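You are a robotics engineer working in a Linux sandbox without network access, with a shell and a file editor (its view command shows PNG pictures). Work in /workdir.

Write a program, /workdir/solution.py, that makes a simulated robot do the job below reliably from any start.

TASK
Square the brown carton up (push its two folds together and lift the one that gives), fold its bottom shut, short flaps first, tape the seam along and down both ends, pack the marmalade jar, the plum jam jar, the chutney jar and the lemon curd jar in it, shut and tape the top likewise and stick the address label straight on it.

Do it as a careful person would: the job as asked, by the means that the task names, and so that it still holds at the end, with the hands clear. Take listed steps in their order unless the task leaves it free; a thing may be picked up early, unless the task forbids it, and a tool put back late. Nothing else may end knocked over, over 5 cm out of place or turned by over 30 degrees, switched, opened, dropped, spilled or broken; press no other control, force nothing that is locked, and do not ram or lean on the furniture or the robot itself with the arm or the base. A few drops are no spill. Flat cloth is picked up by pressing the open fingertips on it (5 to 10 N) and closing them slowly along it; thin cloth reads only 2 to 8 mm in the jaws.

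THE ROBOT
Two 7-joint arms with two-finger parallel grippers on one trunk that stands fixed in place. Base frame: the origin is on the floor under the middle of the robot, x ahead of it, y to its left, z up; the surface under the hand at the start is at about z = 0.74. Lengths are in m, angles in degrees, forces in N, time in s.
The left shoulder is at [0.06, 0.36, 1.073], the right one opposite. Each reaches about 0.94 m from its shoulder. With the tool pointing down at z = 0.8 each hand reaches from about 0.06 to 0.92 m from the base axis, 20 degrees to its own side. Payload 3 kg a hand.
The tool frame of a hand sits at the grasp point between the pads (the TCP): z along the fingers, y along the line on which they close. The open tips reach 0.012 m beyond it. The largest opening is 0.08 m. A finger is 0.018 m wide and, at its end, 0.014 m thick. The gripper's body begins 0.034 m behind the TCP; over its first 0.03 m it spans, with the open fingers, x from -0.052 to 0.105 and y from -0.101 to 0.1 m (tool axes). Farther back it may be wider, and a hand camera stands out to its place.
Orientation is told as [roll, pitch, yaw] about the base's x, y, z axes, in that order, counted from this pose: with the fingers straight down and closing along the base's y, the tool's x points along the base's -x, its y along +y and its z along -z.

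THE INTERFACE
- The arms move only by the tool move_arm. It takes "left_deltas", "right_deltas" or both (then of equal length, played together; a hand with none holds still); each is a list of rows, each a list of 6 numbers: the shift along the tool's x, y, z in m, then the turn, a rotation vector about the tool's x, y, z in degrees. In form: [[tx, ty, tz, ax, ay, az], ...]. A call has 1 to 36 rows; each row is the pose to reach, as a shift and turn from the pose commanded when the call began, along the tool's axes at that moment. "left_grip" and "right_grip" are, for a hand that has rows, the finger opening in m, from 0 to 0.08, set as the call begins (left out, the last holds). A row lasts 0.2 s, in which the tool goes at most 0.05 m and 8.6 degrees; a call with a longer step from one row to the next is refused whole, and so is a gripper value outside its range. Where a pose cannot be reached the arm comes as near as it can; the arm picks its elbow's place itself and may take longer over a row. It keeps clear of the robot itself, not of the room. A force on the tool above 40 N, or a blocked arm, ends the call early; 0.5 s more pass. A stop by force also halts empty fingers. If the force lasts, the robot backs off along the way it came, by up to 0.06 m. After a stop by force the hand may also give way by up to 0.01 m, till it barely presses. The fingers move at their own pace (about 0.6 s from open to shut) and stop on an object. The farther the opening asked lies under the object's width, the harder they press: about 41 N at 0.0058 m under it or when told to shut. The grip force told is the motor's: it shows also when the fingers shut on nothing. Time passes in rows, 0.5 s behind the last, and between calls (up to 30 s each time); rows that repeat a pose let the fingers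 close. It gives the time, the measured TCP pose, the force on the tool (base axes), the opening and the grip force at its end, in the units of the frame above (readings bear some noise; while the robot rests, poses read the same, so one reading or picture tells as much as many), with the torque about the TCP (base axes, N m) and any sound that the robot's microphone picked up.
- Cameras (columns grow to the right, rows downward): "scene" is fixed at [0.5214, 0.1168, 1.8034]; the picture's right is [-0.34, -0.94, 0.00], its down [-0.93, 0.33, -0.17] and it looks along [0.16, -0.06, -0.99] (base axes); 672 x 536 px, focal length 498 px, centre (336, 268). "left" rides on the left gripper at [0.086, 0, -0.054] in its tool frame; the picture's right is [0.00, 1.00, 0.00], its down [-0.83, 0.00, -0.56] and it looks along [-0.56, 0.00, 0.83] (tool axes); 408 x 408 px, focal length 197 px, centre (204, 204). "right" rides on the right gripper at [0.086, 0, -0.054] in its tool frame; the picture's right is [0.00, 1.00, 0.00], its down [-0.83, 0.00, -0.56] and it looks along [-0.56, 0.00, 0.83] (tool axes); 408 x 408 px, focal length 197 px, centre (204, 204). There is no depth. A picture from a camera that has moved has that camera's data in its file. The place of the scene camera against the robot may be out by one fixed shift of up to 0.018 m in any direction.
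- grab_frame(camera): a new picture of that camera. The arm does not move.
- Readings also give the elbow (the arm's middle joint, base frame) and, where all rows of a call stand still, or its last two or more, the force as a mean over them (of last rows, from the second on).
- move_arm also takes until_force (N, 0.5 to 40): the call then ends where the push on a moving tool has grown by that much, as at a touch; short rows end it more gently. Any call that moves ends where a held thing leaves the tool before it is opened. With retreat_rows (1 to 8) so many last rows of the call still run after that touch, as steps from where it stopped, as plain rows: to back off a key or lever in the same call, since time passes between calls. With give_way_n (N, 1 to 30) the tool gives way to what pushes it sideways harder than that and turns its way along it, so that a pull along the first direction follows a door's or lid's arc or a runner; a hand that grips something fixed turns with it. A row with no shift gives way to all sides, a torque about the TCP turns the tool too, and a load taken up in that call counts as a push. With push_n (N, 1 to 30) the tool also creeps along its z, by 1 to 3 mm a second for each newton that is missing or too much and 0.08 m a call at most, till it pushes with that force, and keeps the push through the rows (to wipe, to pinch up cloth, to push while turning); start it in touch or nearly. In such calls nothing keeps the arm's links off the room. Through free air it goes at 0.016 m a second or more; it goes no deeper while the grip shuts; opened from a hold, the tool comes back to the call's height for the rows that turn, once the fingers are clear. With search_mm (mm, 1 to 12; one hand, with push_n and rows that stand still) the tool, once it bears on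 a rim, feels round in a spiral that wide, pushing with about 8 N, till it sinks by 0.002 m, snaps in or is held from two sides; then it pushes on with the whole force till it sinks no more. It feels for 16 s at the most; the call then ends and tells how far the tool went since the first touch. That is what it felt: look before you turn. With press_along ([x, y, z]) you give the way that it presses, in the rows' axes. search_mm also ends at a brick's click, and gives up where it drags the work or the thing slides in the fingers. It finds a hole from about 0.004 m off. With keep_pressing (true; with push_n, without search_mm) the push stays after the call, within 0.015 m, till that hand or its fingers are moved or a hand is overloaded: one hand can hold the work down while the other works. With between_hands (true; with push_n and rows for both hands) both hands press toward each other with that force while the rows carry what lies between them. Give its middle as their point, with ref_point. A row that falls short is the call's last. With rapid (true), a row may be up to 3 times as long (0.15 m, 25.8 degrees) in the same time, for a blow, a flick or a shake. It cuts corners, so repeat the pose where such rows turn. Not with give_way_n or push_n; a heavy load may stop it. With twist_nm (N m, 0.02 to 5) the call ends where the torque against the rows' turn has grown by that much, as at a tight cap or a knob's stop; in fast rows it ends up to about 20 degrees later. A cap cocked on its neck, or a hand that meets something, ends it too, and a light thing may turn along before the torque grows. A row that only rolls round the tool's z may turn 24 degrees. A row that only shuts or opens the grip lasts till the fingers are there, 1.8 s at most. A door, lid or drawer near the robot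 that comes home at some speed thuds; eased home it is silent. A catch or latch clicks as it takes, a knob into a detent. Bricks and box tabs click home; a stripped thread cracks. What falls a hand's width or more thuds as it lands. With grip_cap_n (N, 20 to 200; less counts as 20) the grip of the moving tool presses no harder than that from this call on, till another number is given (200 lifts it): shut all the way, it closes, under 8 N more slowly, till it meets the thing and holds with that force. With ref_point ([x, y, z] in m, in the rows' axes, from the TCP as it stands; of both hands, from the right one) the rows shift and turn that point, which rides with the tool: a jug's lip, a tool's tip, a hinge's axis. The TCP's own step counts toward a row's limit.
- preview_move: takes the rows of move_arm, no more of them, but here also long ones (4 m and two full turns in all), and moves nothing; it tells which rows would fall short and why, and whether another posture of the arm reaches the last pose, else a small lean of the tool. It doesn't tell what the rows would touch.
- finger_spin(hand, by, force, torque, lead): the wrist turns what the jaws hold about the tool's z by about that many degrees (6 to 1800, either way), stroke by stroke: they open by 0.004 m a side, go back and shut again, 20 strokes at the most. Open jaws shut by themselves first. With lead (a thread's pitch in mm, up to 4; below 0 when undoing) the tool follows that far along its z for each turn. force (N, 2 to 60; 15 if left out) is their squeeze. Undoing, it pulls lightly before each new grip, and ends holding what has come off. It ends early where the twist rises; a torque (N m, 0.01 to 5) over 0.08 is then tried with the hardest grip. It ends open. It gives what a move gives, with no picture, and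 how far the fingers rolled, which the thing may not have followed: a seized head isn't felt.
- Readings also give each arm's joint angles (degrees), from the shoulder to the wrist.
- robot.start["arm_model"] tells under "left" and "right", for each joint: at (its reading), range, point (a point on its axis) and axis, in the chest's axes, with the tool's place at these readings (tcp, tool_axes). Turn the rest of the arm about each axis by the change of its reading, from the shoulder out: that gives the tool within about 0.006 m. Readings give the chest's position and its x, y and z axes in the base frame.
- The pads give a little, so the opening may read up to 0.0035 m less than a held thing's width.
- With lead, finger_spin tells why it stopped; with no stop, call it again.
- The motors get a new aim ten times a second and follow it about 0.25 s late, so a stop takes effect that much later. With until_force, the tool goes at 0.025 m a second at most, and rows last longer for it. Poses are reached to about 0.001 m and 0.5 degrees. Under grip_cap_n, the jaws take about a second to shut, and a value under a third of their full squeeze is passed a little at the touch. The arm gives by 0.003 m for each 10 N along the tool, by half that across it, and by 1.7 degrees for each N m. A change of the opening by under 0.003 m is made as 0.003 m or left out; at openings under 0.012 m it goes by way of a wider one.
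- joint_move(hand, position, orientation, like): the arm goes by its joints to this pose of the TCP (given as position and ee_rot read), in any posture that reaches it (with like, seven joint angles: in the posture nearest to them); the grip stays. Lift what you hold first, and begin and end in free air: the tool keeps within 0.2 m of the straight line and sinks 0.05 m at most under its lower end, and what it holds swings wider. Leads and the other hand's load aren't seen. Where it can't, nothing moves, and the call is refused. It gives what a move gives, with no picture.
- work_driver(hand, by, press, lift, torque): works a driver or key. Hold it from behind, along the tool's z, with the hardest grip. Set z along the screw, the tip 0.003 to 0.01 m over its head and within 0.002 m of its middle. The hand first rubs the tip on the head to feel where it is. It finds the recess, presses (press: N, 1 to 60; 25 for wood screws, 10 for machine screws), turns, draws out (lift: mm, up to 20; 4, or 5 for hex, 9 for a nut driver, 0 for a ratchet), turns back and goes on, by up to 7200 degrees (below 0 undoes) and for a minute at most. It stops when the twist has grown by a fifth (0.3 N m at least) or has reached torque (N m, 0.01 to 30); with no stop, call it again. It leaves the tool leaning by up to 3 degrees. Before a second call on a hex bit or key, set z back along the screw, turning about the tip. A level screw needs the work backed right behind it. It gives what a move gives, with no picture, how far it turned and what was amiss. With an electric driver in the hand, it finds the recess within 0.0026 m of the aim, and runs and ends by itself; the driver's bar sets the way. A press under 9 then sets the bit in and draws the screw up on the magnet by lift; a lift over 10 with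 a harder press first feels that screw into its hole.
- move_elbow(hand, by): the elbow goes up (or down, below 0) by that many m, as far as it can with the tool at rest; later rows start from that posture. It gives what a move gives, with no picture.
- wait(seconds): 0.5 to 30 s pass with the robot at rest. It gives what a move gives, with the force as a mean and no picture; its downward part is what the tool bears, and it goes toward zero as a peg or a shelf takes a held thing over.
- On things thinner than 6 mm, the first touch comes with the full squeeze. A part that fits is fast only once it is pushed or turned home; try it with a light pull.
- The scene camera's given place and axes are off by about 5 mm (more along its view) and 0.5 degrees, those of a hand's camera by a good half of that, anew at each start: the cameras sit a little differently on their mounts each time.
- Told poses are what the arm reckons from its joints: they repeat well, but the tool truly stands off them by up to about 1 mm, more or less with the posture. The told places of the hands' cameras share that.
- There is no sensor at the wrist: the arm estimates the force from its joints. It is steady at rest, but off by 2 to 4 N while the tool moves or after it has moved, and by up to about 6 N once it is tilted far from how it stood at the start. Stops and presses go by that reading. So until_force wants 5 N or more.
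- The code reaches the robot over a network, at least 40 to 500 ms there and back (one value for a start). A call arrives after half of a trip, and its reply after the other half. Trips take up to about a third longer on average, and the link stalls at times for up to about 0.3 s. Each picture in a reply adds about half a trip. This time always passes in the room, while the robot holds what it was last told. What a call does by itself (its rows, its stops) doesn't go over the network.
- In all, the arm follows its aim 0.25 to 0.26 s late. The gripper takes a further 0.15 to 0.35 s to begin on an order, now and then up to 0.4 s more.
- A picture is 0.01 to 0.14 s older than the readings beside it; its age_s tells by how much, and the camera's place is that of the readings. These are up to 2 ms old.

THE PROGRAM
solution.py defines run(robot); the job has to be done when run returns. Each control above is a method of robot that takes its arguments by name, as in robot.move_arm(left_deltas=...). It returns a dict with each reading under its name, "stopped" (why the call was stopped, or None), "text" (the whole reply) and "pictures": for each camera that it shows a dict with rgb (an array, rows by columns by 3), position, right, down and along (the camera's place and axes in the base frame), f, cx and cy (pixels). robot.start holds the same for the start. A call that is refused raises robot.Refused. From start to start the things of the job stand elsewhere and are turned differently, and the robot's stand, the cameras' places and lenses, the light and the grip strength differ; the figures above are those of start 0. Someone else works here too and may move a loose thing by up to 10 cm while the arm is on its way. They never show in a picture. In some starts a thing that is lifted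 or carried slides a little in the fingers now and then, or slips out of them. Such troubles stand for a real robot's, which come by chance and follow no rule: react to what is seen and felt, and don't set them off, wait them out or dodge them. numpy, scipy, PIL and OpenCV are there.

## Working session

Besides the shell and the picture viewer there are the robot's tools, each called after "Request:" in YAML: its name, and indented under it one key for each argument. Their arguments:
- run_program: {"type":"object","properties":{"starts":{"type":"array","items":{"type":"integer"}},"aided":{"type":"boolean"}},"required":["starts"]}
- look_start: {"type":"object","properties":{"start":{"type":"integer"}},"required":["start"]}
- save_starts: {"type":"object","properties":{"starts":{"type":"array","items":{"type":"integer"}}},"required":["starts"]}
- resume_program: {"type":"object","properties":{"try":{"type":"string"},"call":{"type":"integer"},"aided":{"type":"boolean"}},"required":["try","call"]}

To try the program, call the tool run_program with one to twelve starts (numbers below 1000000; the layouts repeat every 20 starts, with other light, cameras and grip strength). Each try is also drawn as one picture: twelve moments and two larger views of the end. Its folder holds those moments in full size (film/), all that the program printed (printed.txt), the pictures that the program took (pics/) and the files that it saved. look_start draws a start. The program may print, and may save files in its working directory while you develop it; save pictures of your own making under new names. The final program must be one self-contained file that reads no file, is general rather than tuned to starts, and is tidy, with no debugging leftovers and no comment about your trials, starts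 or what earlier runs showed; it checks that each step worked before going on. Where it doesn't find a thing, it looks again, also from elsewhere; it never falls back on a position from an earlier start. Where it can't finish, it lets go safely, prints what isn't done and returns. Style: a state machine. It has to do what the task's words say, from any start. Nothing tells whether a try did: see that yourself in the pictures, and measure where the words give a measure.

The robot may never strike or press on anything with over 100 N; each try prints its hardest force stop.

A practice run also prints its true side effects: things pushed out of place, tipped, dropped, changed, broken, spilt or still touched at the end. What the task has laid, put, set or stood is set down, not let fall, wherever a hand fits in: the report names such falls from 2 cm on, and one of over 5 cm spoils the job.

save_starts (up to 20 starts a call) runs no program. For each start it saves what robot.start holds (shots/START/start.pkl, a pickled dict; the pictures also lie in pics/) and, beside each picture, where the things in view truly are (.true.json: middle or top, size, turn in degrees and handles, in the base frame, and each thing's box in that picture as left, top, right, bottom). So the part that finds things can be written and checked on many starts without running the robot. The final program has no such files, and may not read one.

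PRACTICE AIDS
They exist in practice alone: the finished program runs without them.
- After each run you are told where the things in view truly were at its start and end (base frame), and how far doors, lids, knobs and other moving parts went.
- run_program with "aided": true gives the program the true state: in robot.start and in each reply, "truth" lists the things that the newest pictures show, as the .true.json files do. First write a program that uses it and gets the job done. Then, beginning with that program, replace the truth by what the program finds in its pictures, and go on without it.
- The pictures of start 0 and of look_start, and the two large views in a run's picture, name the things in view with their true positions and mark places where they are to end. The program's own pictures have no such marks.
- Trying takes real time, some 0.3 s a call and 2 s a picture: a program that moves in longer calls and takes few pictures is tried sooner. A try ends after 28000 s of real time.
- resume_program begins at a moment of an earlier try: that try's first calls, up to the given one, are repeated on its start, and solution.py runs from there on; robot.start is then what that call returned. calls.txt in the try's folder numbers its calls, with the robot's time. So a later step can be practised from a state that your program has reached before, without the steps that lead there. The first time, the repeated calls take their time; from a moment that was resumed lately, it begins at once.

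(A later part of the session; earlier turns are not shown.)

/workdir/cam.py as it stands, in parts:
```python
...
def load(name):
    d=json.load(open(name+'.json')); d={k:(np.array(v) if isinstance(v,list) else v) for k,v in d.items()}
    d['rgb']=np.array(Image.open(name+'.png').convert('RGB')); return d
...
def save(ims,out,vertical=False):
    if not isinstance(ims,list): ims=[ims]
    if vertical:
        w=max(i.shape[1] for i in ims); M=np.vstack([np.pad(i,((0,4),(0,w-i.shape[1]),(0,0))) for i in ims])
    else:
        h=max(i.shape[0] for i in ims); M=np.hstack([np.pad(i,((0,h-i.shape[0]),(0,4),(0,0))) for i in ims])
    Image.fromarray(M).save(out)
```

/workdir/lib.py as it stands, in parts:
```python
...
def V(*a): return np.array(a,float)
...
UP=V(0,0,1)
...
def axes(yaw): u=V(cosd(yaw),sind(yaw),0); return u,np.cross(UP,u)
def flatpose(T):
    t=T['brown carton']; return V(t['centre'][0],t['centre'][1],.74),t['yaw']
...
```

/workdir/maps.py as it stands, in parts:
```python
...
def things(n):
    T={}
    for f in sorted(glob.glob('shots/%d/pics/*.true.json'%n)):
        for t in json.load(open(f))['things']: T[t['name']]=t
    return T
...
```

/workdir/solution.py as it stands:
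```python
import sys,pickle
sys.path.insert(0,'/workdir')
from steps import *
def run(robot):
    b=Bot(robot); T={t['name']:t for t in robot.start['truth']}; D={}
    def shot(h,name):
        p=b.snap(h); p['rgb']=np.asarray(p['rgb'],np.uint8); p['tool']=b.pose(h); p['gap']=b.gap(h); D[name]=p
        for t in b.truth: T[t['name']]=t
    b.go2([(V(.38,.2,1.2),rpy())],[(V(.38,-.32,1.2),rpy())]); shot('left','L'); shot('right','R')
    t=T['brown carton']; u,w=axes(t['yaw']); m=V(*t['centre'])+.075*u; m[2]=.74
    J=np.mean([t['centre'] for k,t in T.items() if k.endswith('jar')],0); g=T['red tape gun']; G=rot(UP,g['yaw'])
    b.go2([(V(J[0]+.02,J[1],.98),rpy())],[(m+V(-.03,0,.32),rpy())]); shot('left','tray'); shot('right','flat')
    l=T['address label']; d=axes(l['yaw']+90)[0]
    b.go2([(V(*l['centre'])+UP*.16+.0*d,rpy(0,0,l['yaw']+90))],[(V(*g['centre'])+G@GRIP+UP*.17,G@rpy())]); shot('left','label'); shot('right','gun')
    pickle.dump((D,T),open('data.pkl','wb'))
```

Request:
run_program:
  starts: [20,21,22,23]
  aided: true

```text
start 20: the program crashed; ended at 3 s after 3 calls; force stops 0; side effects: none; picture: runs/052_start20/film.png
truly, at the start (base frame, m): brown carton middle [0.704, -0.175, 0.742], turned -79.0 degrees; marmalade jar middle [0.624, 0.238, 0.771], turned -119.0 degrees; brown carton inside top [0.66, -0.184, 0.818], turned -79.0 degrees; plum jam jar middle [0.6, 0.16, 0.771], turned -110.0 degrees; chutney jar middle [0.702, 0.214, 0.771], turned -101.0 degrees; lemon curd jar middle [0.678, 0.136, 0.771], turned -92.0 degrees; address label middle [0.847, 0.098, 0.815], turned -85.0 degrees; brown carton left bottom flap middle [0.614, -0.162, 0.748], turned to 0.0 degrees (shut 90.0, open 0.0); brown carton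 front bottom flap middle [0.616, -0.192, 0.742], turned to 0.0 degrees (shut 90.0, open 0.0); brown carton left wall middle [0.698, -0.145, 0.748], turned to 2.0 degrees (shut 90.0, open 0.0); brown carton back bottom flap middle [0.645, -0.339, 0.751], turned to 0.0 degrees (shut 90.0, open 0.0); red tray middle [0.651, 0.187, 0.746], turned -107.0 degrees; brown carton back wall middle [0.732, -0.322, 0.751], turned to 178.0 degrees (shut 90.0, open 0.0); orange t-shirt middle [0.758, 0.514, 0.772], its own corners (two of the hem, then the upper outer ends) [[0.671, 0.507, 0.742], [0.744, 0.519, 0.741], [0.804, 0.416, 0.741], [0.7, 0.59, 0.741]], the middle of its top edge [0.846, 0.491, 0.742], 21% lying open; brown carton left top flap middle [0.781, -0.129, 0.748], turned to 0.0 degrees (shut 90.0, open 0.0); brown carton front top flap middle [0.791, -0.158, 0.742], turned to 0.0 degrees (shut 90.0, open 0.0)
truly, at the end (base frame, m): brown carton middle [0.704, -0.175, 0.742], turned -79.0 degrees; marmalade jar middle [0.624, 0.238, 0.771], turned -119.0 degrees; brown carton inside top [0.66, -0.184, 0.818], turned -79.0 degrees; plum jam jar middle [0.6, 0.16, 0.771], turned -110.0 degrees; chutney jar middle [0.702, 0.214, 0.771], turned -101.0 degrees; lemon curd jar middle [0.678, 0.136, 0.771], turned -92.0 degrees; address label middle [0.847, 0.098, 0.815], turned -85.0 degrees
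truly, parts that move: brown carton left bottom flap turns from 90 (shut) to 0 (open) degrees: 0 at the start, 0 to 0 on the way, 0 at the end; brown carton front bottom flap turns from 90 (shut) to 0 (open) degrees: 0 at the start, 0 to 0 on the way, 0 at the end; brown carton left wall turns from 90 (shut) to 0 (open) degrees: 2 at the start, 2 to 2 on the way, 2 at the end; brown carton back bottom flap turns from 90 (shut) to 0 (open) degrees: 0 at the start, 0 to 0 on the way, 0 at the end; brown carton back wall turns from 90 (shut) to 0 (open) degrees: 178 at the start, 178 to 178 on the way, 178 at the end; brown carton left top flap turns from 90 (shut) to 0 (open) degrees: 0 at the start, 0 to 0 on the way, 0 at the end; brown carton front top flap turns from 90 (shut) to 0 (open) degrees: 0 at the start, 0 to 0 on the way, 0 at the end
Traceback (most recent call last):
  File "solution.py", line 11, in run
    J=np.mean([t['centre'] for k,t in T.items() if k.endswith('jar')],0); g=T['red tape gun']; G=rot(UP,g['yaw'])
                                                                            ~^^^^^^^^^^^^^^^^
KeyError: 'red tape gun'

start 21: the program crashed; ended at 2 s after 3 calls; force stops 0; side effects: none; picture: runs/052_start21/film.png
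truly, at the start (base frame, m): brown carton middle [0.553, -0.146, 0.742], turned -115.0 degrees; marmalade jar middle [0.524, 0.136, 0.771], turned 99.0 degrees; brown carton inside top [0.512, -0.128, 0.818], turned -115.0 degrees; plum jam jar middle [0.494, 0.212, 0.771], turned 108.0 degrees; chutney jar middle [0.448, 0.106, 0.771], turned 117.0 degrees; lemon curd jar middle [0.418, 0.182, 0.771], turned 126.0 degrees; address label middle [0.64, 0.129, 0.815], turned -93.0 degrees; brown carton back wall middle [0.491, -0.283, 0.751], turned to 178.0 degrees (shut 90.0, open 0.0); brown carton back bottom flap middle [0.41, -0.246, 0.751], turned to 0.0 degrees (shut 90.0, open 0.0); brown carton back top flap middle [0.572, -0.32, 0.751], turned to 0.0 degrees (shut 90.0, open 0.0); brown carton left wall middle [0.566, -0.119, 0.748], turned to 2.0 degrees (shut 90.0, open 0.0); brown carton front bottom flap middle [0.472, -0.11, 0.742], turned to 0.0 degrees (shut 90.0, open 0.0); brown carton left bottom flap middle [0.488, -0.084, 0.748], turned to 0.0 degrees (shut 90.0, open 0.0); brown carton front top flap middle [0.634, -0.183, 0.742], turned to 0.0 degrees (shut 90.0, open 0.0); brown carton left top flap middle [0.643, -0.154, 0.748], turned to 0.0 degrees (shut 90.0, open 0.0); red tray middle [0.471, 0.159, 0.746], turned 111.0 degrees
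truly, at the end (base frame, m): marmalade jar middle [0.524, 0.136, 0.771], turned 99.0 degrees; brown carton inside top [0.512, -0.128, 0.818], turned -115.0 degrees; plum jam jar middle [0.494, 0.212, 0.771], turned 108.0 degrees; chutney jar middle [0.448, 0.106, 0.771], turned 117.0 degrees; lemon curd jar middle [0.418, 0.182, 0.771], turned 126.0 degrees; address label middle [0.64, 0.129, 0.815], turned -93.0 degrees
truly, parts that move: brown carton back wall turns from 90 (shut) to 0 (open) degrees: 178 at the start, 178 to 178 on the way, 178 at the end; brown carton back bottom flap turns from 90 (shut) to 0 (open) degrees: 0 at the start, 0 to 0 on the way, 0 at the end; brown carton back top flap turns from 90 (shut) to 0 (open) degrees: 0 at the start, 0 to 0 on the way, 0 at the end; brown carton left wall turns from 90 (shut) to 0 (open) degrees: 2 at the start, 2 to 2 on the way, 2 at the end; brown carton front bottom flap turns from 90 (shut) to 0 (open) degrees: 0 at the start, 0 to 0 on the way, 0 at the end; brown carton left bottom flap turns from 90 (shut) to 0 (open) degrees: 0 at the start, 0 to 0 on the way, 0 at the end; brown carton front top flap turns from 90 (shut) to 0 (open) degrees: 0 at the start, 0 to 0 on the way, 0 at the end; brown carton left top flap turns from 90 (shut) to 0 (open) degrees: 0 at the start, 0 to 0 on the way, 0 at the end
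Traceback (most recent call last):
  File "solution.py", line 11, in run
    J=np.mean([t['centre'] for k,t in T.items() if k.endswith('jar')],0); g=T['red tape gun']; G=rot(UP,g['yaw'])
                                                                            ~^^^^^^^^^^^^^^^^
KeyError: 'red tape gun'

start 22: the program crashed; ended at 2 s after 3 calls; force stops 0; side effects: none; picture: runs/052_start22/film.png
truly, at the start (base frame, m): brown carton middle [0.517, -0.138, 0.742], turned -103.0 degrees; marmalade jar middle [0.371, 0.064, 0.771], turned -15.0 degrees; brown carton inside top [0.473, -0.127, 0.818], turned -103.0 degrees; plum jam jar middle [0.452, 0.059, 0.771], turned -6.0 degrees; chutney jar middle [0.375, 0.146, 0.771], turned 3.0 degrees; lemon curd jar middle [0.457, 0.141, 0.771], turned 12.0 degrees; address label middle [0.596, 0.075, 0.815], turned -64.0 degrees; label feeder middle [0.619, 0.086, 0.777], turned -64.0 degrees; red tray middle [0.414, 0.103, 0.746], turned -3.0 degrees; brown carton back top flap middle [0.568, -0.304, 0.751], turned to 0.0 degrees (shut 90.0, open 0.0); carton leaflet middle [0.823, -0.265, 0.873], turned -74.0 degrees; brown carton back wall middle [0.482, -0.283, 0.751], turned to 178.0 degrees (shut 90.0, open 0.0); brown carton right top flap middle [0.558, -0.332, 0.744], turned to -0.0 degrees (shut 90.0, open 0.0); brown carton front top flap middle [0.603, -0.158, 0.742], turned to 0.0 degrees (shut 90.0, open 0.0); brown carton left top flap middle [0.606, -0.128, 0.748], turned to 0.0 degrees (shut 90.0, open 0.0); brown carton right wall middle [0.475, -0.313, 0.744], turned to 2.0 degrees (shut 90.0, open 0.0)
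truly, at the end (base frame, m): marmalade jar middle [0.371, 0.064, 0.771], turned -15.0 degrees; brown carton inside top [0.473, -0.127, 0.818], turned -103.0 degrees; plum jam jar middle [0.452, 0.059, 0.771], turned -6.0 degrees; chutney jar middle [0.375, 0.146, 0.771], turned 3.0 degrees; lemon curd jar middle [0.457, 0.141, 0.771], turned 12.0 degrees; address label middle [0.596, 0.075, 0.815], turned -64.0 degrees
truly, parts that move: brown carton back top flap turns from 90 (shut) to 0 (open) degrees: 0 at the start, 0 to 0 on the way, 0 at the end; brown carton back wall turns from 90 (shut) to 0 (open) degrees: 178 at the start, 178 to 178 on the way, 178 at the end; brown carton right top flap turns from 90 (shut) to 0 (open) degrees: -0 at the start, -0 to -0 on the way, -0 at the end; brown carton front top flap turns from 90 (shut) to 0 (open) degrees: 0 at the start, 0 to 0 on the way, 0 at the end; brown carton left top flap turns from 90 (shut) to 0 (open) degrees: 0 at the start, 0 to 0 on the way, 0 at the end; brown carton right wall turns from 90 (shut) to 0 (open) degrees: 2 at the start, 2 to 2 on the way, 2 at the end
Traceback (most recent call last):
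  File "solution.py", line 11, in run
    J=np.mean([t['centre'] for k,t in T.items() if k.endswith('jar')],0); g=T['red tape gun']; G=rot(UP,g['yaw'])
                                                                            ~^^^^^^^^^^^^^^^^
KeyError: 'red tape gun'

start 23: the program crashed; ended at 3 s after 3 calls; force stops 0; side effects: none; picture: runs/052_start23/film.png
truly, at the start (base frame, m): brown carton middle [0.536, -0.194, 0.742], turned -95.0 degrees; marmalade jar middle [0.429, 0.155, 0.771], turned -98.0 degrees; brown carton inside top [0.491, -0.19, 0.818], turned -95.0 degrees; plum jam jar middle [0.434, 0.073, 0.771], turned -89.0 degrees; chutney jar middle [0.511, 0.16, 0.771], turned -80.0 degrees; lemon curd jar middle [0.516, 0.078, 0.771], turned -71.0 degrees; address label middle [0.663, 0.132, 0.815], turned -120.0 degrees; brown carton left wall middle [0.538, -0.164, 0.748], turned to 2.0 degrees (shut 90.0, open 0.0); brown carton left bottom flap middle [0.454, -0.157, 0.748], turned to 0.0 degrees (shut 90.0, open 0.0); brown carton front bottom flap middle [0.447, -0.187, 0.742], turned to 0.0 degrees (shut 90.0, open 0.0); brown carton left top flap middle [0.623, -0.171, 0.748], turned to 0.0 degrees (shut 90.0, open 0.0); brown carton front top flap middle [0.624, -0.201, 0.742], turned to 0.0 degrees (shut 90.0, open 0.0); brown carton back wall middle [0.523, -0.343, 0.751], turned to 178.0 degrees (shut 90.0, open 0.0); label feeder middle [0.686, 0.119, 0.777], turned -120.0 degrees; brown carton back bottom flap middle [0.435, -0.336, 0.751], turned to 0.0 degrees (shut 90.0, open 0.0); brown carton back top flap middle [0.612, -0.351, 0.751], turned to 0.0 degrees (shut 90.0, open 0.0)
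truly, at the end (base frame, m): brown carton middle [0.536, -0.194, 0.742], turned -95.0 degrees; marmalade jar middle [0.429, 0.155, 0.771], turned -98.0 degrees; brown carton inside top [0.491, -0.19, 0.818], turned -95.0 degrees; plum jam jar middle [0.434, 0.073, 0.771], turned -89.0 degrees; chutney jar middle [0.511, 0.16, 0.771], turned -80.0 degrees; lemon curd jar middle [0.516, 0.078, 0.771], turned -71.0 degrees; address label middle [0.663, 0.132, 0.815], turned -120.0 degrees
truly, parts that move: brown carton left wall turns from 90 (shut) to 0 (open) degrees: 2 at the start, 2 to 2 on the way, 2 at the end; brown carton left bottom flap turns from 90 (shut) to 0 (open) degrees: 0 at the start, 0 to 0 on the way, 0 at the end; brown carton front bottom flap turns from 90 (shut) to 0 (open) degrees: 0 at the start, 0 to 0 on the way, 0 at the end; brown carton left top flap turns from 90 (shut) to 0 (open) degrees: 0 at the start, 0 to 0 on the way, 0 at the end; brown carton front top flap turns from 90 (shut) to 0 (open) degrees: 0 at the start, 0 to 0 on the way, 0 at the end; brown carton back wall turns from 90 (shut) to 0 (open) degrees: 178 at the start, 178 to 178 on the way, 178 at the end; brown carton back bottom flap turns from 90 (shut) to 0 (open) degrees: 0 at the start, 0 to 0 on the way, 0 at the end; brown carton back top flap turns from 90 (shut) to 0 (open) degrees: 0 at the start, 0 to 0 on the way, 0 at the end
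Traceback (most recent call last):
  File "solution.py", line 11, in run
    J=np.mean([t['centre'] for k,t in T.items() if k.endswith('jar')],0); g=T['red tape gun']; G=rot(UP,g['yaw'])
                                                                            ~^^^^^^^^^^^^^^^^
KeyError: 'red tape gun'
```

```bash
cd /workdir; ls -l --time-style=full-iso runs/*start2?/data.pkl
```

```text
ls: cannot access 'runs/*start2?/data.pkl': No such file or directory
```

```bash
cd /workdir; ls runs/052_start20/pics; python3 - <<'E'
from PIL import Image
import glob
o=Image.new('RGB',(408*4,816))
for i in range(4):
    f=sorted(glob.glob(f'runs/052_start2{i}/pics/*.png')); f=[x for x in f if '000_' not in x]
    for j,x in enumerate(f[:2]): o.paste(Image.open(x),(408*i,408*j))
o.save('v/a.png')
E
```

```text
000_left.json
000_left.png
000_right.json
000_right.png
000_scene.json
000_scene.png
002_left.json
002_left.png
003_right.json
003_right.png
```

View /workdir/v/a.png

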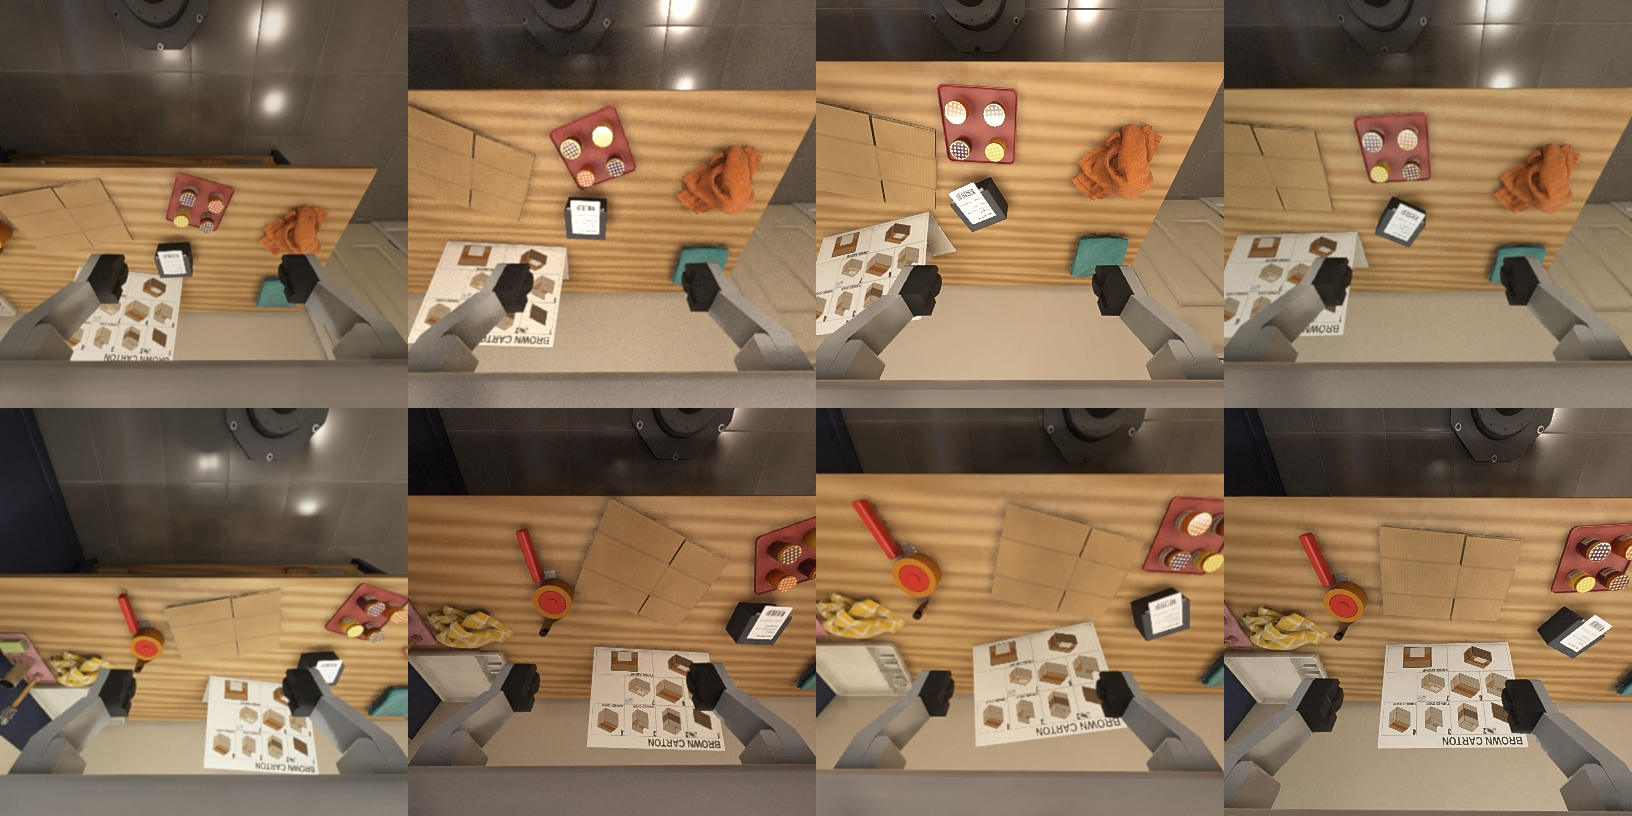

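```bash
cd /workdir; python3 - <<'E'
from maps import *
T=things(5); o,yaw=flatpose(T); u,w=axes(yaw); B=np.array([u,w,UP])
for n in range(20):
    for k,t in things(n).items():
        if k not in T and 'carton' in k: print('other',n,k)
for k,t in T.items():
    if 'carton' in k or 'jar' in k or 'feeder' in k:
        print(k,{a:(np.round(B@(V(*v)-o),4).tolist() if a in('centre','pivot','top') else v) for a,v in t.items() if a not in('name','box','shut','open','now','kind')})
E
ls runs/0{2,3,4,5}*/*_left.png runs/0{2,3,4,5}*/*_right.png | tr '\n' ' ' | sed 's/runs\///g; s/_start5//g; s/.png//g'
```

```text
other 0 brown carton left bottom flap
other 0 brown carton front bottom flap
other 0 brown carton back bottom flap
other 1 brown carton left bottom flap
other 1 brown carton front bottom flap
other 3 brown carton left bottom flap
other 3 brown carton front bottom flap
other 3 brown carton back bottom flap
other 4 brown carton back bottom flap
other 4 brown carton front bottom flap
other 4 brown carton left bottom flap
other 7 brown carton left bottom flap
other 7 brown carton front bottom flap
other 7 brown carton back bottom flap
other 9 brown carton left bottom flap
other 9 brown carton front bottom flap
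other 10 brown carton back bottom flap
other 10 brown carton front bottom flap
other 11 brown carton back bottom flap
other 11 brown carton front bottom flap
other 11 brown carton left bottom flap
other 12 brown carton back bottom flap
other 13 brown carton left bottom flap
other 13 brown carton front bottom flap
other 13 brown carton back bottom flap
other 14 brown carton left bottom flap
other 15 brown carton left bottom flap
other 16 brown carton back bottom flap
other 16 brown carton right bottom flap
other 18 brown carton left bottom flap
other 18 brown carton front bottom flap
other 19 brown carton back bottom flap
other 19 brown carton front bottom flap
other 19 brown carton left bottom flap
brown carton {'centre': [0.0, 0.0, 0.002], 'size': [0.21, 0.101, 0.004], 'yaw': -77.0, 'tilt': 0, 'foot_top_z': [0.74, 0.743]}
marmalade jar {'centre': [-0.3325, 0.0357, 0.031], 'size': [0.047, 0.047, 0.054], 'yaw': -103.0, 'tilt': 0, 'foot_top_z': [0.744, 0.798]}
brown carton inside {'top': [-0.0002, -0.0451, 0.078], 'size': [0.198, 0.138], 'yaw': -77.0}
plum jam jar {'centre': [-0.253, 0.0153, 0.031], 'size': [0.047, 0.047, 0.054], 'yaw': -94.0, 'tilt': 0, 'foot_top_z': [0.744, 0.798]}
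chutney jar {'centre': [-0.3131, 0.1154, 0.031], 'size': [0.047, 0.047, 0.054], 'yaw': -85.0, 'tilt': 0, 'foot_top_z': [0.744, 0.798]}
lemon curd jar {'centre': [-0.2336, 0.095, 0.031], 'size': [0.047, 0.047, 0.054], 'yaw': -76.0, 'tilt': 0, 'foot_top_z': [0.744, 0.798]}
brown carton back top flap {'centre': [0.1495, 0.0876, 0.011], 'handles': [[0.646, -0.306, 0.751]], 'moves': 'turns', 'axis': [-0.22, 0.98, 0.0], 'pivot': [0.15, 0.0495, 0.011], 'shut_open': [90.0, 0.0]}
carton leaflet {'centre': [0.181, 0.3308, 0.133], 'size': [0.42, 0.193, 0.265], 'yaw': -82.0, 'tilt': 0, 'foot_top_z': [0.74, 1.005]}
brown carton right top flap {'centre': [0.1804, 0.0836, 0.004], 'handles': [[0.649, -0.336, 0.744]], 'moves': 'turns', 'axis': [0.22, -0.97, 0.03], 'pivot': [0.1799, 0.0457, 0.004], 'shut_open': [90.0, 0.0]}
brown carton back wall {'centre': [0.1497, -0.0007, 0.011], 'moves': 'turns', 'axis': [-0.98, -0.22, 0.0], 'pivot': [0.2542, -0.0012, 0.009], 'shut_open': [90.0, 0.0]}
label feeder {'centre': [-0.2595, 0.2364, 0.037], 'size': [0.12, 0.118, 0.075], 'yaw': -87.0, 'tilt': 0, 'foot_top_z': [0.74, 0.815]}
brown carton front top flap {'centre': [-0.0001, 0.0883, 0.002], 'handles': [[0.613, -0.16, 0.742]], 'moves': 'turns', 'axis': [0.22, -0.98, 0.0], 'pivot': [0.0003, 0.0502, 0.002], 'shut_open': [90.0, 0.0]}
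brown carton right wall {'centre': [0.1805, -0.0006, 0.004], 'moves': 'turns', 'axis': [-0.98, -0.22, 0.0], 'pivot': [0.1046, -0.0005, 0.003], 'shut_open': [90.0, 0.0]}
brown carton left top flap {'centre': [-0.0297, 0.0848, 0.008], 'handles': [[0.603, -0.131, 0.748]], 'moves': 'turns', 'axis': [-0.22, 0.97, -0.03], 'pivot': [-0.0302, 0.047, 0.008], 'shut_open': [90.0, 0.0]}
brown carton left wall {'centre': [-0.0308, -0.0001, 0.008], 'moves': 'turns', 'axis': [-0.98, -0.22, 0.0], 'pivot': [0.0451, -0.0002, 0.009], 'shut_open': [90.0, 0.0]}
020/stand_left 025/lift_right 026/d1_left 026/near_left 026/press_left 027/d1_left 027/d2_left 028/end_left 029/end_left 030/end_left 031/end_left 032/end_left 033/end_left 037/end_left 037/put_right 039/f0_left 039/f135_left 039/f30_left 039/f60_left 039/f90_left 042/turned_left 043/up_left 044/j-1-1_left 044/j-11_left 044/j1-1_left 044/j11_left 047/a_left 047/b_left 047/c_left 047/d_left 047/e_left 047/f_left 048/taped_left 049/hover_left 049/hover_right 049/spun_left 049/taped_left 050/corner_left 050/hover_left 050/hover_right 050/l0_left 050/l1_left 050/l2_left 050/l3_left 050/put_right 051/a_left 051/a_right 051/b_left 051/b_right 051/c_left 051/c_right 051/d_left 051/e_left 051/e_right 051/f_right 
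```

```bash
cd /workdir; for r in 020 023 024 042 043; do echo "== $r"; tail -n +5 runs/${r}_start5/solution.py; cut -c1-170 runs/${r}_start5/printed.txt | head -22; done; cat kin.py col.py
```

```text
== 020
    b=Bot(robot); T={t['name']:t for t in robot.start['truth']}
    o,yaw=flatpose(T); W=V(.52,-.22,.74)
    square(b,o,yaw,W,-115)
    T=tr(b,name='rest'); brief(T,'rest'); o,yaw=flatpose(T)
    tipup(b,o,yaw,wall(T),W)
    T=tr(b,('scene','left'),'stand'); brief(T,'stand')
    for n,t in T.items():
        if 'bottom flap' in n: print(n,t['pivot'],t['axis'],t['handles'])
top C[0.519, -0.222, 0.792] yaw-115.0 tilt28 kbf:-0 ktf:-0 kw:59 fbf:0 ftf:-0 ltf:-0 lw:121 rbf:-0 rtf:-0 rw:121
rest C[0.534, -0.191, 0.742] yaw-115.0 tilt0 kbf:0 ktf:0 kw:122 ftf:0 ltf:0 lw:58
pinch [-0.6, -2.5, -1.3] [-0.28, -0.14, 0.17] gap 0.0035 27.1 q [-5, 46, 61, 125, -153, 43, 34]
pinch C[0.546, -0.138, 0.785] yaw-121.0 tilt17 in[0.522, -0.136, 0.87] -121.0 kbf:-10 ktf:0 kw:150 ftf:3 ltf:-1 lw:30
45 [-0.4, -2.5, -1.4] [-0.01, 0.07, 0.16] gap 0.0035 26.7 q [-10, 48, 73, 105, -52, 44, -46]
t45 C[0.43, -0.12, 0.86] yaw-124.0 tilt69 kbf:-2 ktf:0 kw:123 fbf:0 ftf:2 ltf:-1 lw:57 rbf:-0
70 [-1.0, -1.5, -1.0] [0.06, -0.21, 0.12] gap 0.0035 27.1 q [1, 57, 70, 81, -40, 67, -56]
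t70 C[0.43, -0.12, 0.883] yaw-124.0 tilt86 kbf:-2 ktf:0 kw:121 fbf:0 ftf:1 ltf:-1 lw:59
90 [-2.7, -3.1, 15.5] [0.24, -0.16, 0.24] gap 0.0035 26.9 q [23, 70, 62, 41, -39, 82, -68]
t90 C[0.486, -0.148, 0.878] yaw-124.0 tilt95 in[0.553, -0.191, 0.916] -124.0 kbf:3 ktf:2 kw:121 ftf:1 ltf:-1 lw:59
  SHORT left row 2 (row 2: the arm is stretched; short by 0.01 m and 0.0 degrees)
  off left 0.0506 0.4
stand C[0.483, -0.149, 0.866] yaw-123.0 tilt90 in[0.547, -0.191, 0.911] -123.0 kbf:0 ktf:2 kw:120 fbf:-0 ftf:1 lbf:0 ltf:-1 lw:60 rbf:-0 rtf:1 rw:60
brown carton back bottom flap [0.554, -0.285, 0.917] [-0.54, -0.84, 0.0] [[0.535, -0.314, 0.985]]
brown carton left bottom flap [0.577, -0.128, 0.913] [0.45, -0.89, 0.0] [[0.588, -0.15, 0.981]]
brown carton front bottom flap [0.483, -0.149, 0.917] [0.54, 0.84, 0.0] [[0.502, -0.121, 0.985]]
brown carton right bottom flap [0.459, -0.306, 0.913] [-0.45, 0.89, 0.0] [[0.449, -0.285, 0.981]]
== 023
    b=Bot(robot); c=V(.5185,-.217,.917); u=V(-.5408,-.8412,0)
    def P(s,a): return shortpose(c,u,s,a,r=np.interp(a,[120,165],[.04,.028]),ln=np.interp(a,[130,165],[20,13]))
    def arc(a0,a1):
        A=np.linspace(a0,a1,int(abs(a1-a0)/8)+2); b.go2([P(-1,a) for a in A],[P(1,a) for a in A],v=.008)
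        print(a1,b.force('left'),b.force('right')); brief(tr(b,name='s%d'%a1),str(a1))
    arc(130,168); arc(168,60)
    b.go2([above(b.cmd['left'],.12)],[above(b.cmd['right'],.12)],0,0)
    T=tr(b); c=V(*T['brown carton inside']['top']); c[2]=.917; u,w=axes(T['brown carton inside']['yaw'])
    def P(s,a,**k): return longpose(c,u,s,a,**k)
    Rl=P(-1,0,off=.03); Rr=P(1,0,off=.03)
    b.go('left',above(Rl,.12))
    b.go('right',(c+.2*w+.15*u+.2*UP,rpy(0,0,60)),above(Rr,.12))
    b.go2([Rl],[Rr])
    def arc(a0,a1):
        A=np.linspace(a0,a1,int(abs(a1-a0)/8)+2); b.go2([P(-1,a) for a in A],[P(1,a) for a in A],v=.008)
        print(a1,b.force('left'),b.force('right')); brief(tr(b,name='l%d'%a1),str(a1))
    arc(0,25); arc(25,60); arc(60,92); arc(92,25)
168 [-3.2 -3.6 -0.1] [ 0.7  3.4 -0.1]
168 C[0.454, -0.179, 0.866] yaw-122.0 tilt90 in[0.519, -0.22, 0.911] -122.0 kbf:-1 ktf:1 kw:92 fbf:-0 lbf:166 ltf:-1 lw:88 rbf:153 rtf:1 rw:88
60 [-0.3 -1.2 -1.1] [-1.4 -0.6 -0.5]
60 C[0.456, -0.176, 0.866] yaw-122.0 tilt90 in[0.521, -0.217, 0.911] -122.0 kbf:-1 ktf:1 kw:93 fbf:-0 ftf:1 lbf:101 ltf:-1 lw:87 rbf:101 rtf:1 rw:87
25 [-7.   2.1 -1.3] [ 5.7 -5.6  1.4]
25 C[0.456, -0.176, 0.866] yaw-122.0 tilt90 in[0.521, -0.217, 0.911] -122.0 kbf:27 ktf:1 kw:93 fbf:29 ftf:1 lbf:101 ltf:-1 lw:87 rbf:101 rtf:1 rw:87
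60 [-9.9  3.7  3. ] [ 5.5 -5.6  3.9]
60 C[0.461, -0.18, 0.866] yaw-122.0 tilt90 in[0.526, -0.221, 0.911] -122.0 kbf:64 ktf:3 kw:93 fbf:55 ftf:-1 lbf:99 ltf:-1 lw:87 rbf:98 rtf:1 rw:87
92 [-7.6  2.7 11.5] [ 1.5 -6.   8.8]
92 C[0.466, -0.183, 0.866] yaw-122.0 tilt90 in[0.531, -0.224, 0.911] -122.0 kbf:90 ktf:7 kw:93 fbf:90 ftf:-5 lbf:99 ltf:-1 lw:87 rbf:97 rtf:1 rw:87
25 [-1.5 -0.7 -1.6] [-2.3 -1.8  0.3]
25 C[0.463, -0.18, 0.866] yaw-122.0 tilt90 in[0.528, -0.221, 0.911] -122.0 kbf:47 ktf:2 kw:93 fbf:47 ftf:-1 lbf:98 ltf:-1 lw:87 rbf:97 rtf:1 rw:87
== 024
    b=Bot(robot); c=V(.528,-.221,.917); u,w=axes(-122)
    g=V(.54,-.528,.769); G=rot(UP,3); p=g+G@GRIP
    b.go2([above(b.cmd['left'],.12)],[above(b.cmd['right'],.12),(c+.2*w+.2*u+.25*UP,rpy(0,0,60)),(p+UP*.25,G@rpy())],0,0)
    R=frame(z=-UP,x=u); 
    b.go('left',(c+UP*.12,R),(c+UP*.07,R),grip=.06)
    b.go('left',(c+UP*.0145,R),v=.01); ft(b,'left','press')
    c2=V(.45,-.22,.917); u2,w2=axes(-90)
    b.go('left',(c2+UP*.0145,frame(z=-UP,x=u2)),v=.01,w=4); ft(b,'left','drag'); brief(tr(b,name='drag'),'drag')
    b.go('left',(c2+UP*.1,None),v=.02)
    T=tr(b); brief(T); c,u,w=boxpose(T)
    H=holdpose(c+.05*u+UP*.002,-42,48)
    b.go2([above(H,.12),above(H,.065)],[(p+UP*.1,G@rpy()),(p,G@rpy())],.08,.06)
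    b.go('left',above(H,.025),v=.01); b.go('left',H,v=.006,grip=.04); ft(b,'left','hold'); brief(tr(b,name='hold'),'hold')
    b.grip('right',0,5)
    b.go('right',(p+UP*.12,None),v=.02); b.go('right',(p+UP*.3,None)); ft(b,'right','lift'); gun(tr(b,('right',),'lift'))
    b.go('right',gtool(c+.25*u+.08*w+UP*.1,u,70),gtool(c+.08*w+UP*.14,u,90),gtool(c-.16*u+.05*w+UP*.1,u,105),gtool(c-.15*u+UP*.02,u,120),gtool(c-.14*u-UP*.045,u,125))
    ft(b,'right','wall'); T=tr(b,name='wall'); gun(T); brief(T); print(c,u)
press [-0.4, 2.1, 8.9] [0.01, -0.17, 0.1] gap 0.0596 0.1 q [34, 47, 25, 73, -20, 65, 119]
drag [1.0, 0.9, 5.4] [0.24, -0.11, 0.15] gap 0.0605 1.1 q [103, 58, -67, 86, 55, 72, 119]
drag C[0.376, -0.204, 0.866] yaw-99.0 tilt90 kbf:84 ktf:-2 kw:92 fbf:84 ftf:5 lbf:90 ltf:-1 lw:88 rbf:90 rtf:1 rw:88
 C[0.377, -0.205, 0.866] yaw-99.0 tilt90 kbf:48 ktf:-0 kw:93 fbf:48 ftf:2 lbf:90 ltf:-1 lw:87 rbf:89 rtf:1 rw:87
Traceback (most recent call last):
  File "solution.py", line 14, in run
    T=tr(b); brief(T); c,u,w=boxpose(T)
                             ~~~~~~~^^^
  File "/workdir/steps.py", line 58, in boxpose
    c=V(*T['brown carton inside']['top']); c[2]=z; u,w=axes(T['brown carton inside']['yaw']); return c,u,w
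         ~^^^^^^^^^^^^^^^^^^^^^^^
KeyError: 'brown carton inside'
== 042
    b=Bot(robot); c=V(.4586,-.2184,.917); u,w=axes(-107)
    b.jm('right',V(.5,-.45,1.06),rpy(),like=QH); b.show('jm','r',1)
    tumble(b,c,u,V(.51,-.22,0),-113); 
    b.go2([(V(.45,0,1.06),rpy())],[(V(.5,-.55,1.1),rpy())]); T=tr(b,name='lying'); brief(T)
    M,yaw=flatpose(T); yaw-=180*(yaw>0)
    tipup2(b,M,yaw,V(.47,-.23,.74)); brief(tr(b,('left','scene'),name='up'))
jm r 256.0 [0.5, -0.45, 1.06] F [-0.6, -1.1, -0.2] g 0.06 q [8, -17, -18, 138, -6, 58, -7]
near l 260.1 [0.444, -0.073, 0.897] F [-1.6, -1.5, -1.5] g 0.0 q [-7, 40, 38, 124, 87, 66, -48]
near r 260.1 [0.364, -0.332, 0.898] F [-2.5, -3.6, -0.1] g 0.0 q [68, -42, -114, 162, 49, 59, -48]
squeeze l 261.5 [0.441, -0.086, 0.899] F [1.0, 8.5, 0.7] g 0.0
squeeze r 261.5 [0.37, -0.318, 0.897] F [-4.4, -13.8, 2.9] g 0.0
turned l 265.9 [0.622, -0.136, 0.884] F [2.3, 5.6, -1.9] g 0.0 q [8, 64, 28, 74, 70, 74, 67]
turned r 265.9 [0.527, -0.359, 0.883] F [-6.6, -11.4, -1.4] g 0.0 q [97, -47, -125, 138, 65, 58, 43]
 kbf:90 ktf:-0 kw:93 fbf:90 lbf:90 ltf:-1 lw:87 rbf:90 rtf:1 rw:87
 kbf:90 ktf:-0 kw:93 fbf:90 ltf:-1 lw:87 rbf:90 rtf:1 rw:87
Traceback (most recent call last):
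  File "solution.py", line 9, in run
    M,yaw=flatpose(T); yaw-=180*(yaw>0)
          ~~~~~~~~^^^
  File "/workdir/lib.py", line 122, in flatpose
    t=T['brown carton']; return V(t['centre'][0],t['centre'][1],.74),t['yaw']
      ~^^^^^^^^^^^^^^^^
KeyError: 'brown carton'
== 043
    b=Bot(robot)
    tipup2(b,V(.5445,-.2375,.74),-112.8,V(.47,-.23,.74)); T=tr(b,('left','scene'),name='up'); brief(T)
    c,u,w=standpose(T,'top'); print(c,u,[T[k]['pivot'] for k in T if 'top flap' in k])
    b.jm('right',V(.6,-.45,1.06),rpy(0,0,60),like=QH)
    b.go('left',(V(.36,-.1,1.06),rpy(0,0,-20)))
    spread(b,c,w,.074); brief(tr(b,name='long'))
pinch [-1.8, 0.4, 0.8] [-0.81, -0.08, 0.16] gap 0.0092 26.8 q [26, 26, 26, 120, -158, 30, 64]
pinch C[0.547, -0.243, 0.743] yaw66.0 tilt1 in[0.587, -0.262, 0.82] 66.0 kbf:90 ktf:-8 kw:93 ftf:1 ltf:-1 lw:87 rbf:90 rtf:1 rw:87
45 [-1.6, -1.6, -1.5] [0.18, 0.05, 0.19] gap 0.0035 27.0 q [5, 32, 48, 109, -26, 29, -60]
t45 C[0.381, -0.167, 0.812] yaw58.0 tilt68 kbf:90 ktf:-3 kw:93 fbf:90 ftf:1 ltf:-1 lw:87 rbf:90 rtf:1 rw:87
90 [-3.8, -3.1, 11.4] [0.33, -0.03, 0.17] gap 0.0035 27.0 q [17, 56, 43, 73, -21, 57, -67]
t90 C[0.399, -0.185, 0.805] yaw58.0 tilt94 kbf:90 ktf:4 kw:93 fbf:90 ftf:1 ltf:-1 lw:87 rbf:90 rtf:1 rw:87
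 C[0.403, -0.187, 0.792] yaw58.0 tilt90 kbf:90 ktf:0 kw:93 fbf:90 ftf:1 lbf:90 ltf:-1 lw:87 rbf:90 rtf:1 rw:87
[ 0.47   -0.2245  0.843 ] [-0.52185589 -0.85303366 -0.        ] [[0.526, -0.133, 0.839], [0.537, -0.262, 0.843], [0.403, -0.187, 0.843], [0.414, -0.316, 0.839]]
over l 301.0 [0.422, -0.196, 0.965] F [-1.6, 0.5, -1.9] g 0.0 q [28, 23, 31, 114, -40, 32, 56]
over r 301.0 [0.518, -0.254, 0.965] F [-2.0, -1.2, 0.6] g 0.0 q [-3, 4, 11, 128, 14, 66, -148]
spread l 305.2 [0.361, -0.159, 0.816] F [-2.2, 0.8, 5.1] g 0.0 q [39, 32, 17, 121, -69, 18, 86]
spread r 305.2 [0.579, -0.291, 0.815] F [-1.2, -0.9, 5.6] g 0.0 q [-10, 29, 14, 118, 7, 52, -150]
 C[0.402, -0.187, 0.792] yaw59.0 tilt90 in[0.467, -0.227, 0.748] 59.0 kbf:90 ktf:-69 kw:93 fbf:90 ftf:-69 ltf:-1 lw:87 rtf:1 rw:87
import numpy as np,pickle,math
from scipy.spatial.transform import Rotation as Rot
from lib import *
_d=pickle.load(open('/workdir/shots/0/start.pkl','rb'))
def rodr(a,t):
    K=np.array([[0,-a[2],a[1]],[a[2],0,-a[0]],[-a[1],a[0],0]]); return np.eye(3)+math.sin(t)*K+(1-math.cos(t))*K@K
class Arm:
    def __init__(s,h):
        m=_d['arm_model'][h]; s.at=np.radians(m['at']); s.rng=np.radians(m['range']); c=V(0,0,1.073)
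        s.pt=np.array(m['point'])+c; s.ax=np.array([unit(a) for a in m['axis']]); s.tcp=V(*m['tcp'])+c; s.R=np.array(m['tool_axes']).T
    def fk(s,q):
        R=np.eye(3);t=np.zeros(3);P=[];A=[]
        for i in range(7):
            P.append(R@s.pt[i]+t);A.append(R@s.ax[i])
            Ri=rodr(s.ax[i],q[i]-s.at[i]); t=R@(s.pt[i]-Ri@s.pt[i])+t; R=R@Ri
        return R@s.tcp+t,R@s.R,np.array(P),np.array(A)
    def ik(s,p,R,q,it=60,center=0.05):
        q=q.copy(); mid=s.rng.mean(1); half=(s.rng[:,1]-s.rng[:,0])/2
        for k in range(it):
            x,Rx,P,A=s.fk(q); e=np.r_[p-x,0.3*Rot.from_matrix(R@Rx.T).as_rotvec()]
            J=np.vstack([np.cross(A,x-P).T,0.3*A.T]); Ji=J.T@np.linalg.inv(J@J.T+1e-4*np.eye(6))
            n=(q-mid)/half; dq=Ji@e
            if k<it-8: dq+=(np.eye(7)-Ji@J)@(-center*10*n**5)
            dq*=min(1,0.3/max(1e-9,abs(dq).max())); q=np.clip(q+dq,s.rng[:,0],s.rng[:,1])
        x,Rx,P,A=s.fk(q)
        return q,np.linalg.norm(p-x)+0.003*ang(R,Rx)
    def margin(s,q): return np.degrees(np.minimum(q-s.rng[:,0],s.rng[:,1]-q).min())
    def solve(s,p,R,n=8,seed=0):
        g=np.random.default_rng(seed); out=[]
        for k in range(n):
            q0=s.at if k==0 else np.clip(s.at+g.normal(size=7)*[0.7,0.5,0.7,0.3,1.2,0.6,1.5],s.rng[:,0],s.rng[:,1])
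            q,e=s.ik(np.asarray(p,float),R,q0)
            if e<0.002: out.append(q)
        return out
    def track(s,poses,q):
        qs=[];worst=0
        for p,R in poses:
            q,e=s.ik(np.asarray(p,float),R,q,it=20); qs.append(q); worst=max(worst,e)
        return np.array(qs),worst
ARM={h:Arm(h) for h in('left','right')}
def deg(q): return np.round(np.degrees(q)).astype(int).tolist()
from kin import *
def seg(a,b,r,n=None):
    n=n or max(2,int(np.linalg.norm(b-a)/0.03)+1); return [np.r_[a+(b-a)*t,r] for t in np.linspace(0,1,n)]
def handpts(gap=0.03):
    S=[]
    for z in(-.055,-.085): S+=seg(V(0,-.08,z),V(0,.08,z),.024)
    S+=seg(V(.03,0,-.09),V(.09,0,-.07),.012)+[V(.091,0,-.065,.022),V(-.04,0,-.062,.02)]
    for s in(-1,1): S+=seg(V(0,s*(gap/2+.008),.003),V(0,s*(gap/2+.014),-.03),.01,4)
    S+=seg(V(0,0,-.13),V(0,0,-.2),.046)
    return np.array(S)
def arm(h,q,gap=.03):
    x,R,P,A=ARM[h].fk(q); H=handpts(gap); H[:,:3]=x+H[:,:3]@R.T
    sh=P[0]; el=P[3]; wr=P[4]; f=x-R[:,2]*.2034
    S=seg(sh-UP*.3,sh,.07)+seg(sh-A[1]*.06,sh+A[1]*.06,.06)+seg(sh,P[2]+(sh-P[2])*.2,.06)+seg(P[2]+(sh-P[2])*.2,el,.055)+seg(el-A[3]*.055,el+A[3]*.055,.055)
    e2=wr-A[4]*np.dot(wr-el,A[4])*.75
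    S+=seg(el,e2,.055)+seg(e2,wr,.05)+seg(wr-A[5]*.07,wr+A[5]*.07,.05)+seg(wr,f,.05)+seg(f,f-R[:,2]*.04,.045)
    return np.vstack([S,H])
GUN=np.array(seg(V(-.14,-.0165,0),V(-.03,-.0165,0),.015)+[V(.038+.033*cosd(a),.009+.033*sind(a),z,.021) for a in range(0,360,45) for z in(-.01,.01)]+seg(V(.142,-.05,-.016),V(.142,-.05,.016),.012,3)+seg(V(-.03,-.03,-.02),V(.13,-.045,-.02),.01))
def dist(A,B):
    D=np.linalg.norm(A[:,None,:3]-B[None,:,:3],axis=2)-A[:,None,3]-B[None,:,3]; return D.min()
GRIP=V(-.055,-.0165,0); RG=Rot.from_euler('y',-33,degrees=True).as_matrix()@rpy()
def gtool(r,t,phi): G=gunR(t,phi); return r+G@(GRIP-ROLLER),G@RG
def gpts(r,t,phi): G=gunR(t,phi); S=GUN.copy(); S[:,:3]=r+(S[:,:3]-ROLLER)@G.T; return S
def stroke(c,u,f0=125,f1=30):
    return [(c+u*a+UP*z,f) for a,z,f in((-.119,-.045,f0),(-.119,.012,f0-10),(-.08,.014,100),(0,.014,85),(.06,.014,65),(.119,.014,f1+10),(.119,-.045,f1))]
```

```bash
cd /workdir; python3 - <<'E'
from lib import *
import pickle,cv2
C=[];acc=np.zeros((80,80));E=[]
for n in range(20):
    s=pickle.load(open(f'shots/{n}/start.pkl','rb'))
    for h in('left','right'):
        a=np.asarray(s['pictures'][h]['rgb'],np.float32).max(2); row=[]
        for m in(a,a[:,::-1]):
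            w=cv2.GaussianBlur(m,(0,0),.7)[240:330,70:150]; lo=np.percentile(w,10); hi=np.percentile(w,55)
            k=(w<lo+.3*(hi-lo)).astype('u1'); k=cv2.morphologyEx(k,cv2.MORPH_OPEN,np.ones((5,5)))
            nn,lab,st,ce=cv2.connectedComponentsWithStats(k); i=1+np.argmax(st[1:,4]); x,y=ce[i]+(70,240); row+=[x,y,st[i,4]]
            if 1150<st[i,4]<1500: acc+=cv2.getRectSubPix(np.clip((m-lo)/(hi-lo),0,1).astype('f4'),(80,80),(x,y)); E.append(1)
        g=cv2.GaussianBlur(a,(0,0),1)[340:405,150:260].mean(1); row.append(340.5+np.argmax(abs(np.diff(g))))
        C.append(row)
C=np.array(C); ok=(abs(C[:,2]-np.median(C[:,2]))<150)&(abs(C[:,5]-np.median(C[:,2]))<150); print(ok.sum(),C[ok].mean(0).round(1),C[ok].std(0).round(1)); print(np.round(C[:6],1))
m=acc/len(E); k=(m<.42).astype('u1'); c=max(cv2.findContours(k,0,1)[0],key=len); print((cv2.approxPolyDP(c,.9,True)[:,0]-39.5).tolist())
X=C[ok]; A=np.c_[np.ones(len(X)),(X[:,1]+X[:,4])/2,X[:,0]+X[:,3]]; co=np.linalg.lstsq(A,X[:,6],rcond=None)[0]; print(co,(X[:,6]-A@co).std())
Image.fromarray(cv2.resize((m*255).astype('u1'),None,fx=5,fy=5)).save('v/a.png')
E
```

```text
29 [ 110.8  284.4 1364.5  111.4  284.5 1376.4  366.8] [ 3.4  3.9 82.4  3.7  3.7 80.3  8.7]
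[[ 113.1  282.6 1297.   116.   284.5 1328.   362.5]
 [ 108.8  292.4 1548.   101.3  280.4 2251.   389.5]
 [ 105.9  288.8 1522.   110.5  287.9 1452.   378.5]
 [ 112.2  280.  1250.   114.3  280.7 1249.   358.5]
 [  97.2  286.7 1695.   112.6  285.7 1646.   381.5]
 [ 110.3  282.8 1360.   110.9  283.  1388.   366.5]]
[[-4.5, -23.5], [-8.5, -20.5], [-20.5, 3.5], [-8.5, 24.5], [7.5, 24.5], [12.5, 14.5], [11.5, 7.5], [15.5, 4.5], [17.5, -0.5], [17.5, -12.5], [14.5, -15.5], [13.5, -22.5]]
[126.68182734   1.25326678  -0.52335522] 6.274058369520409
```

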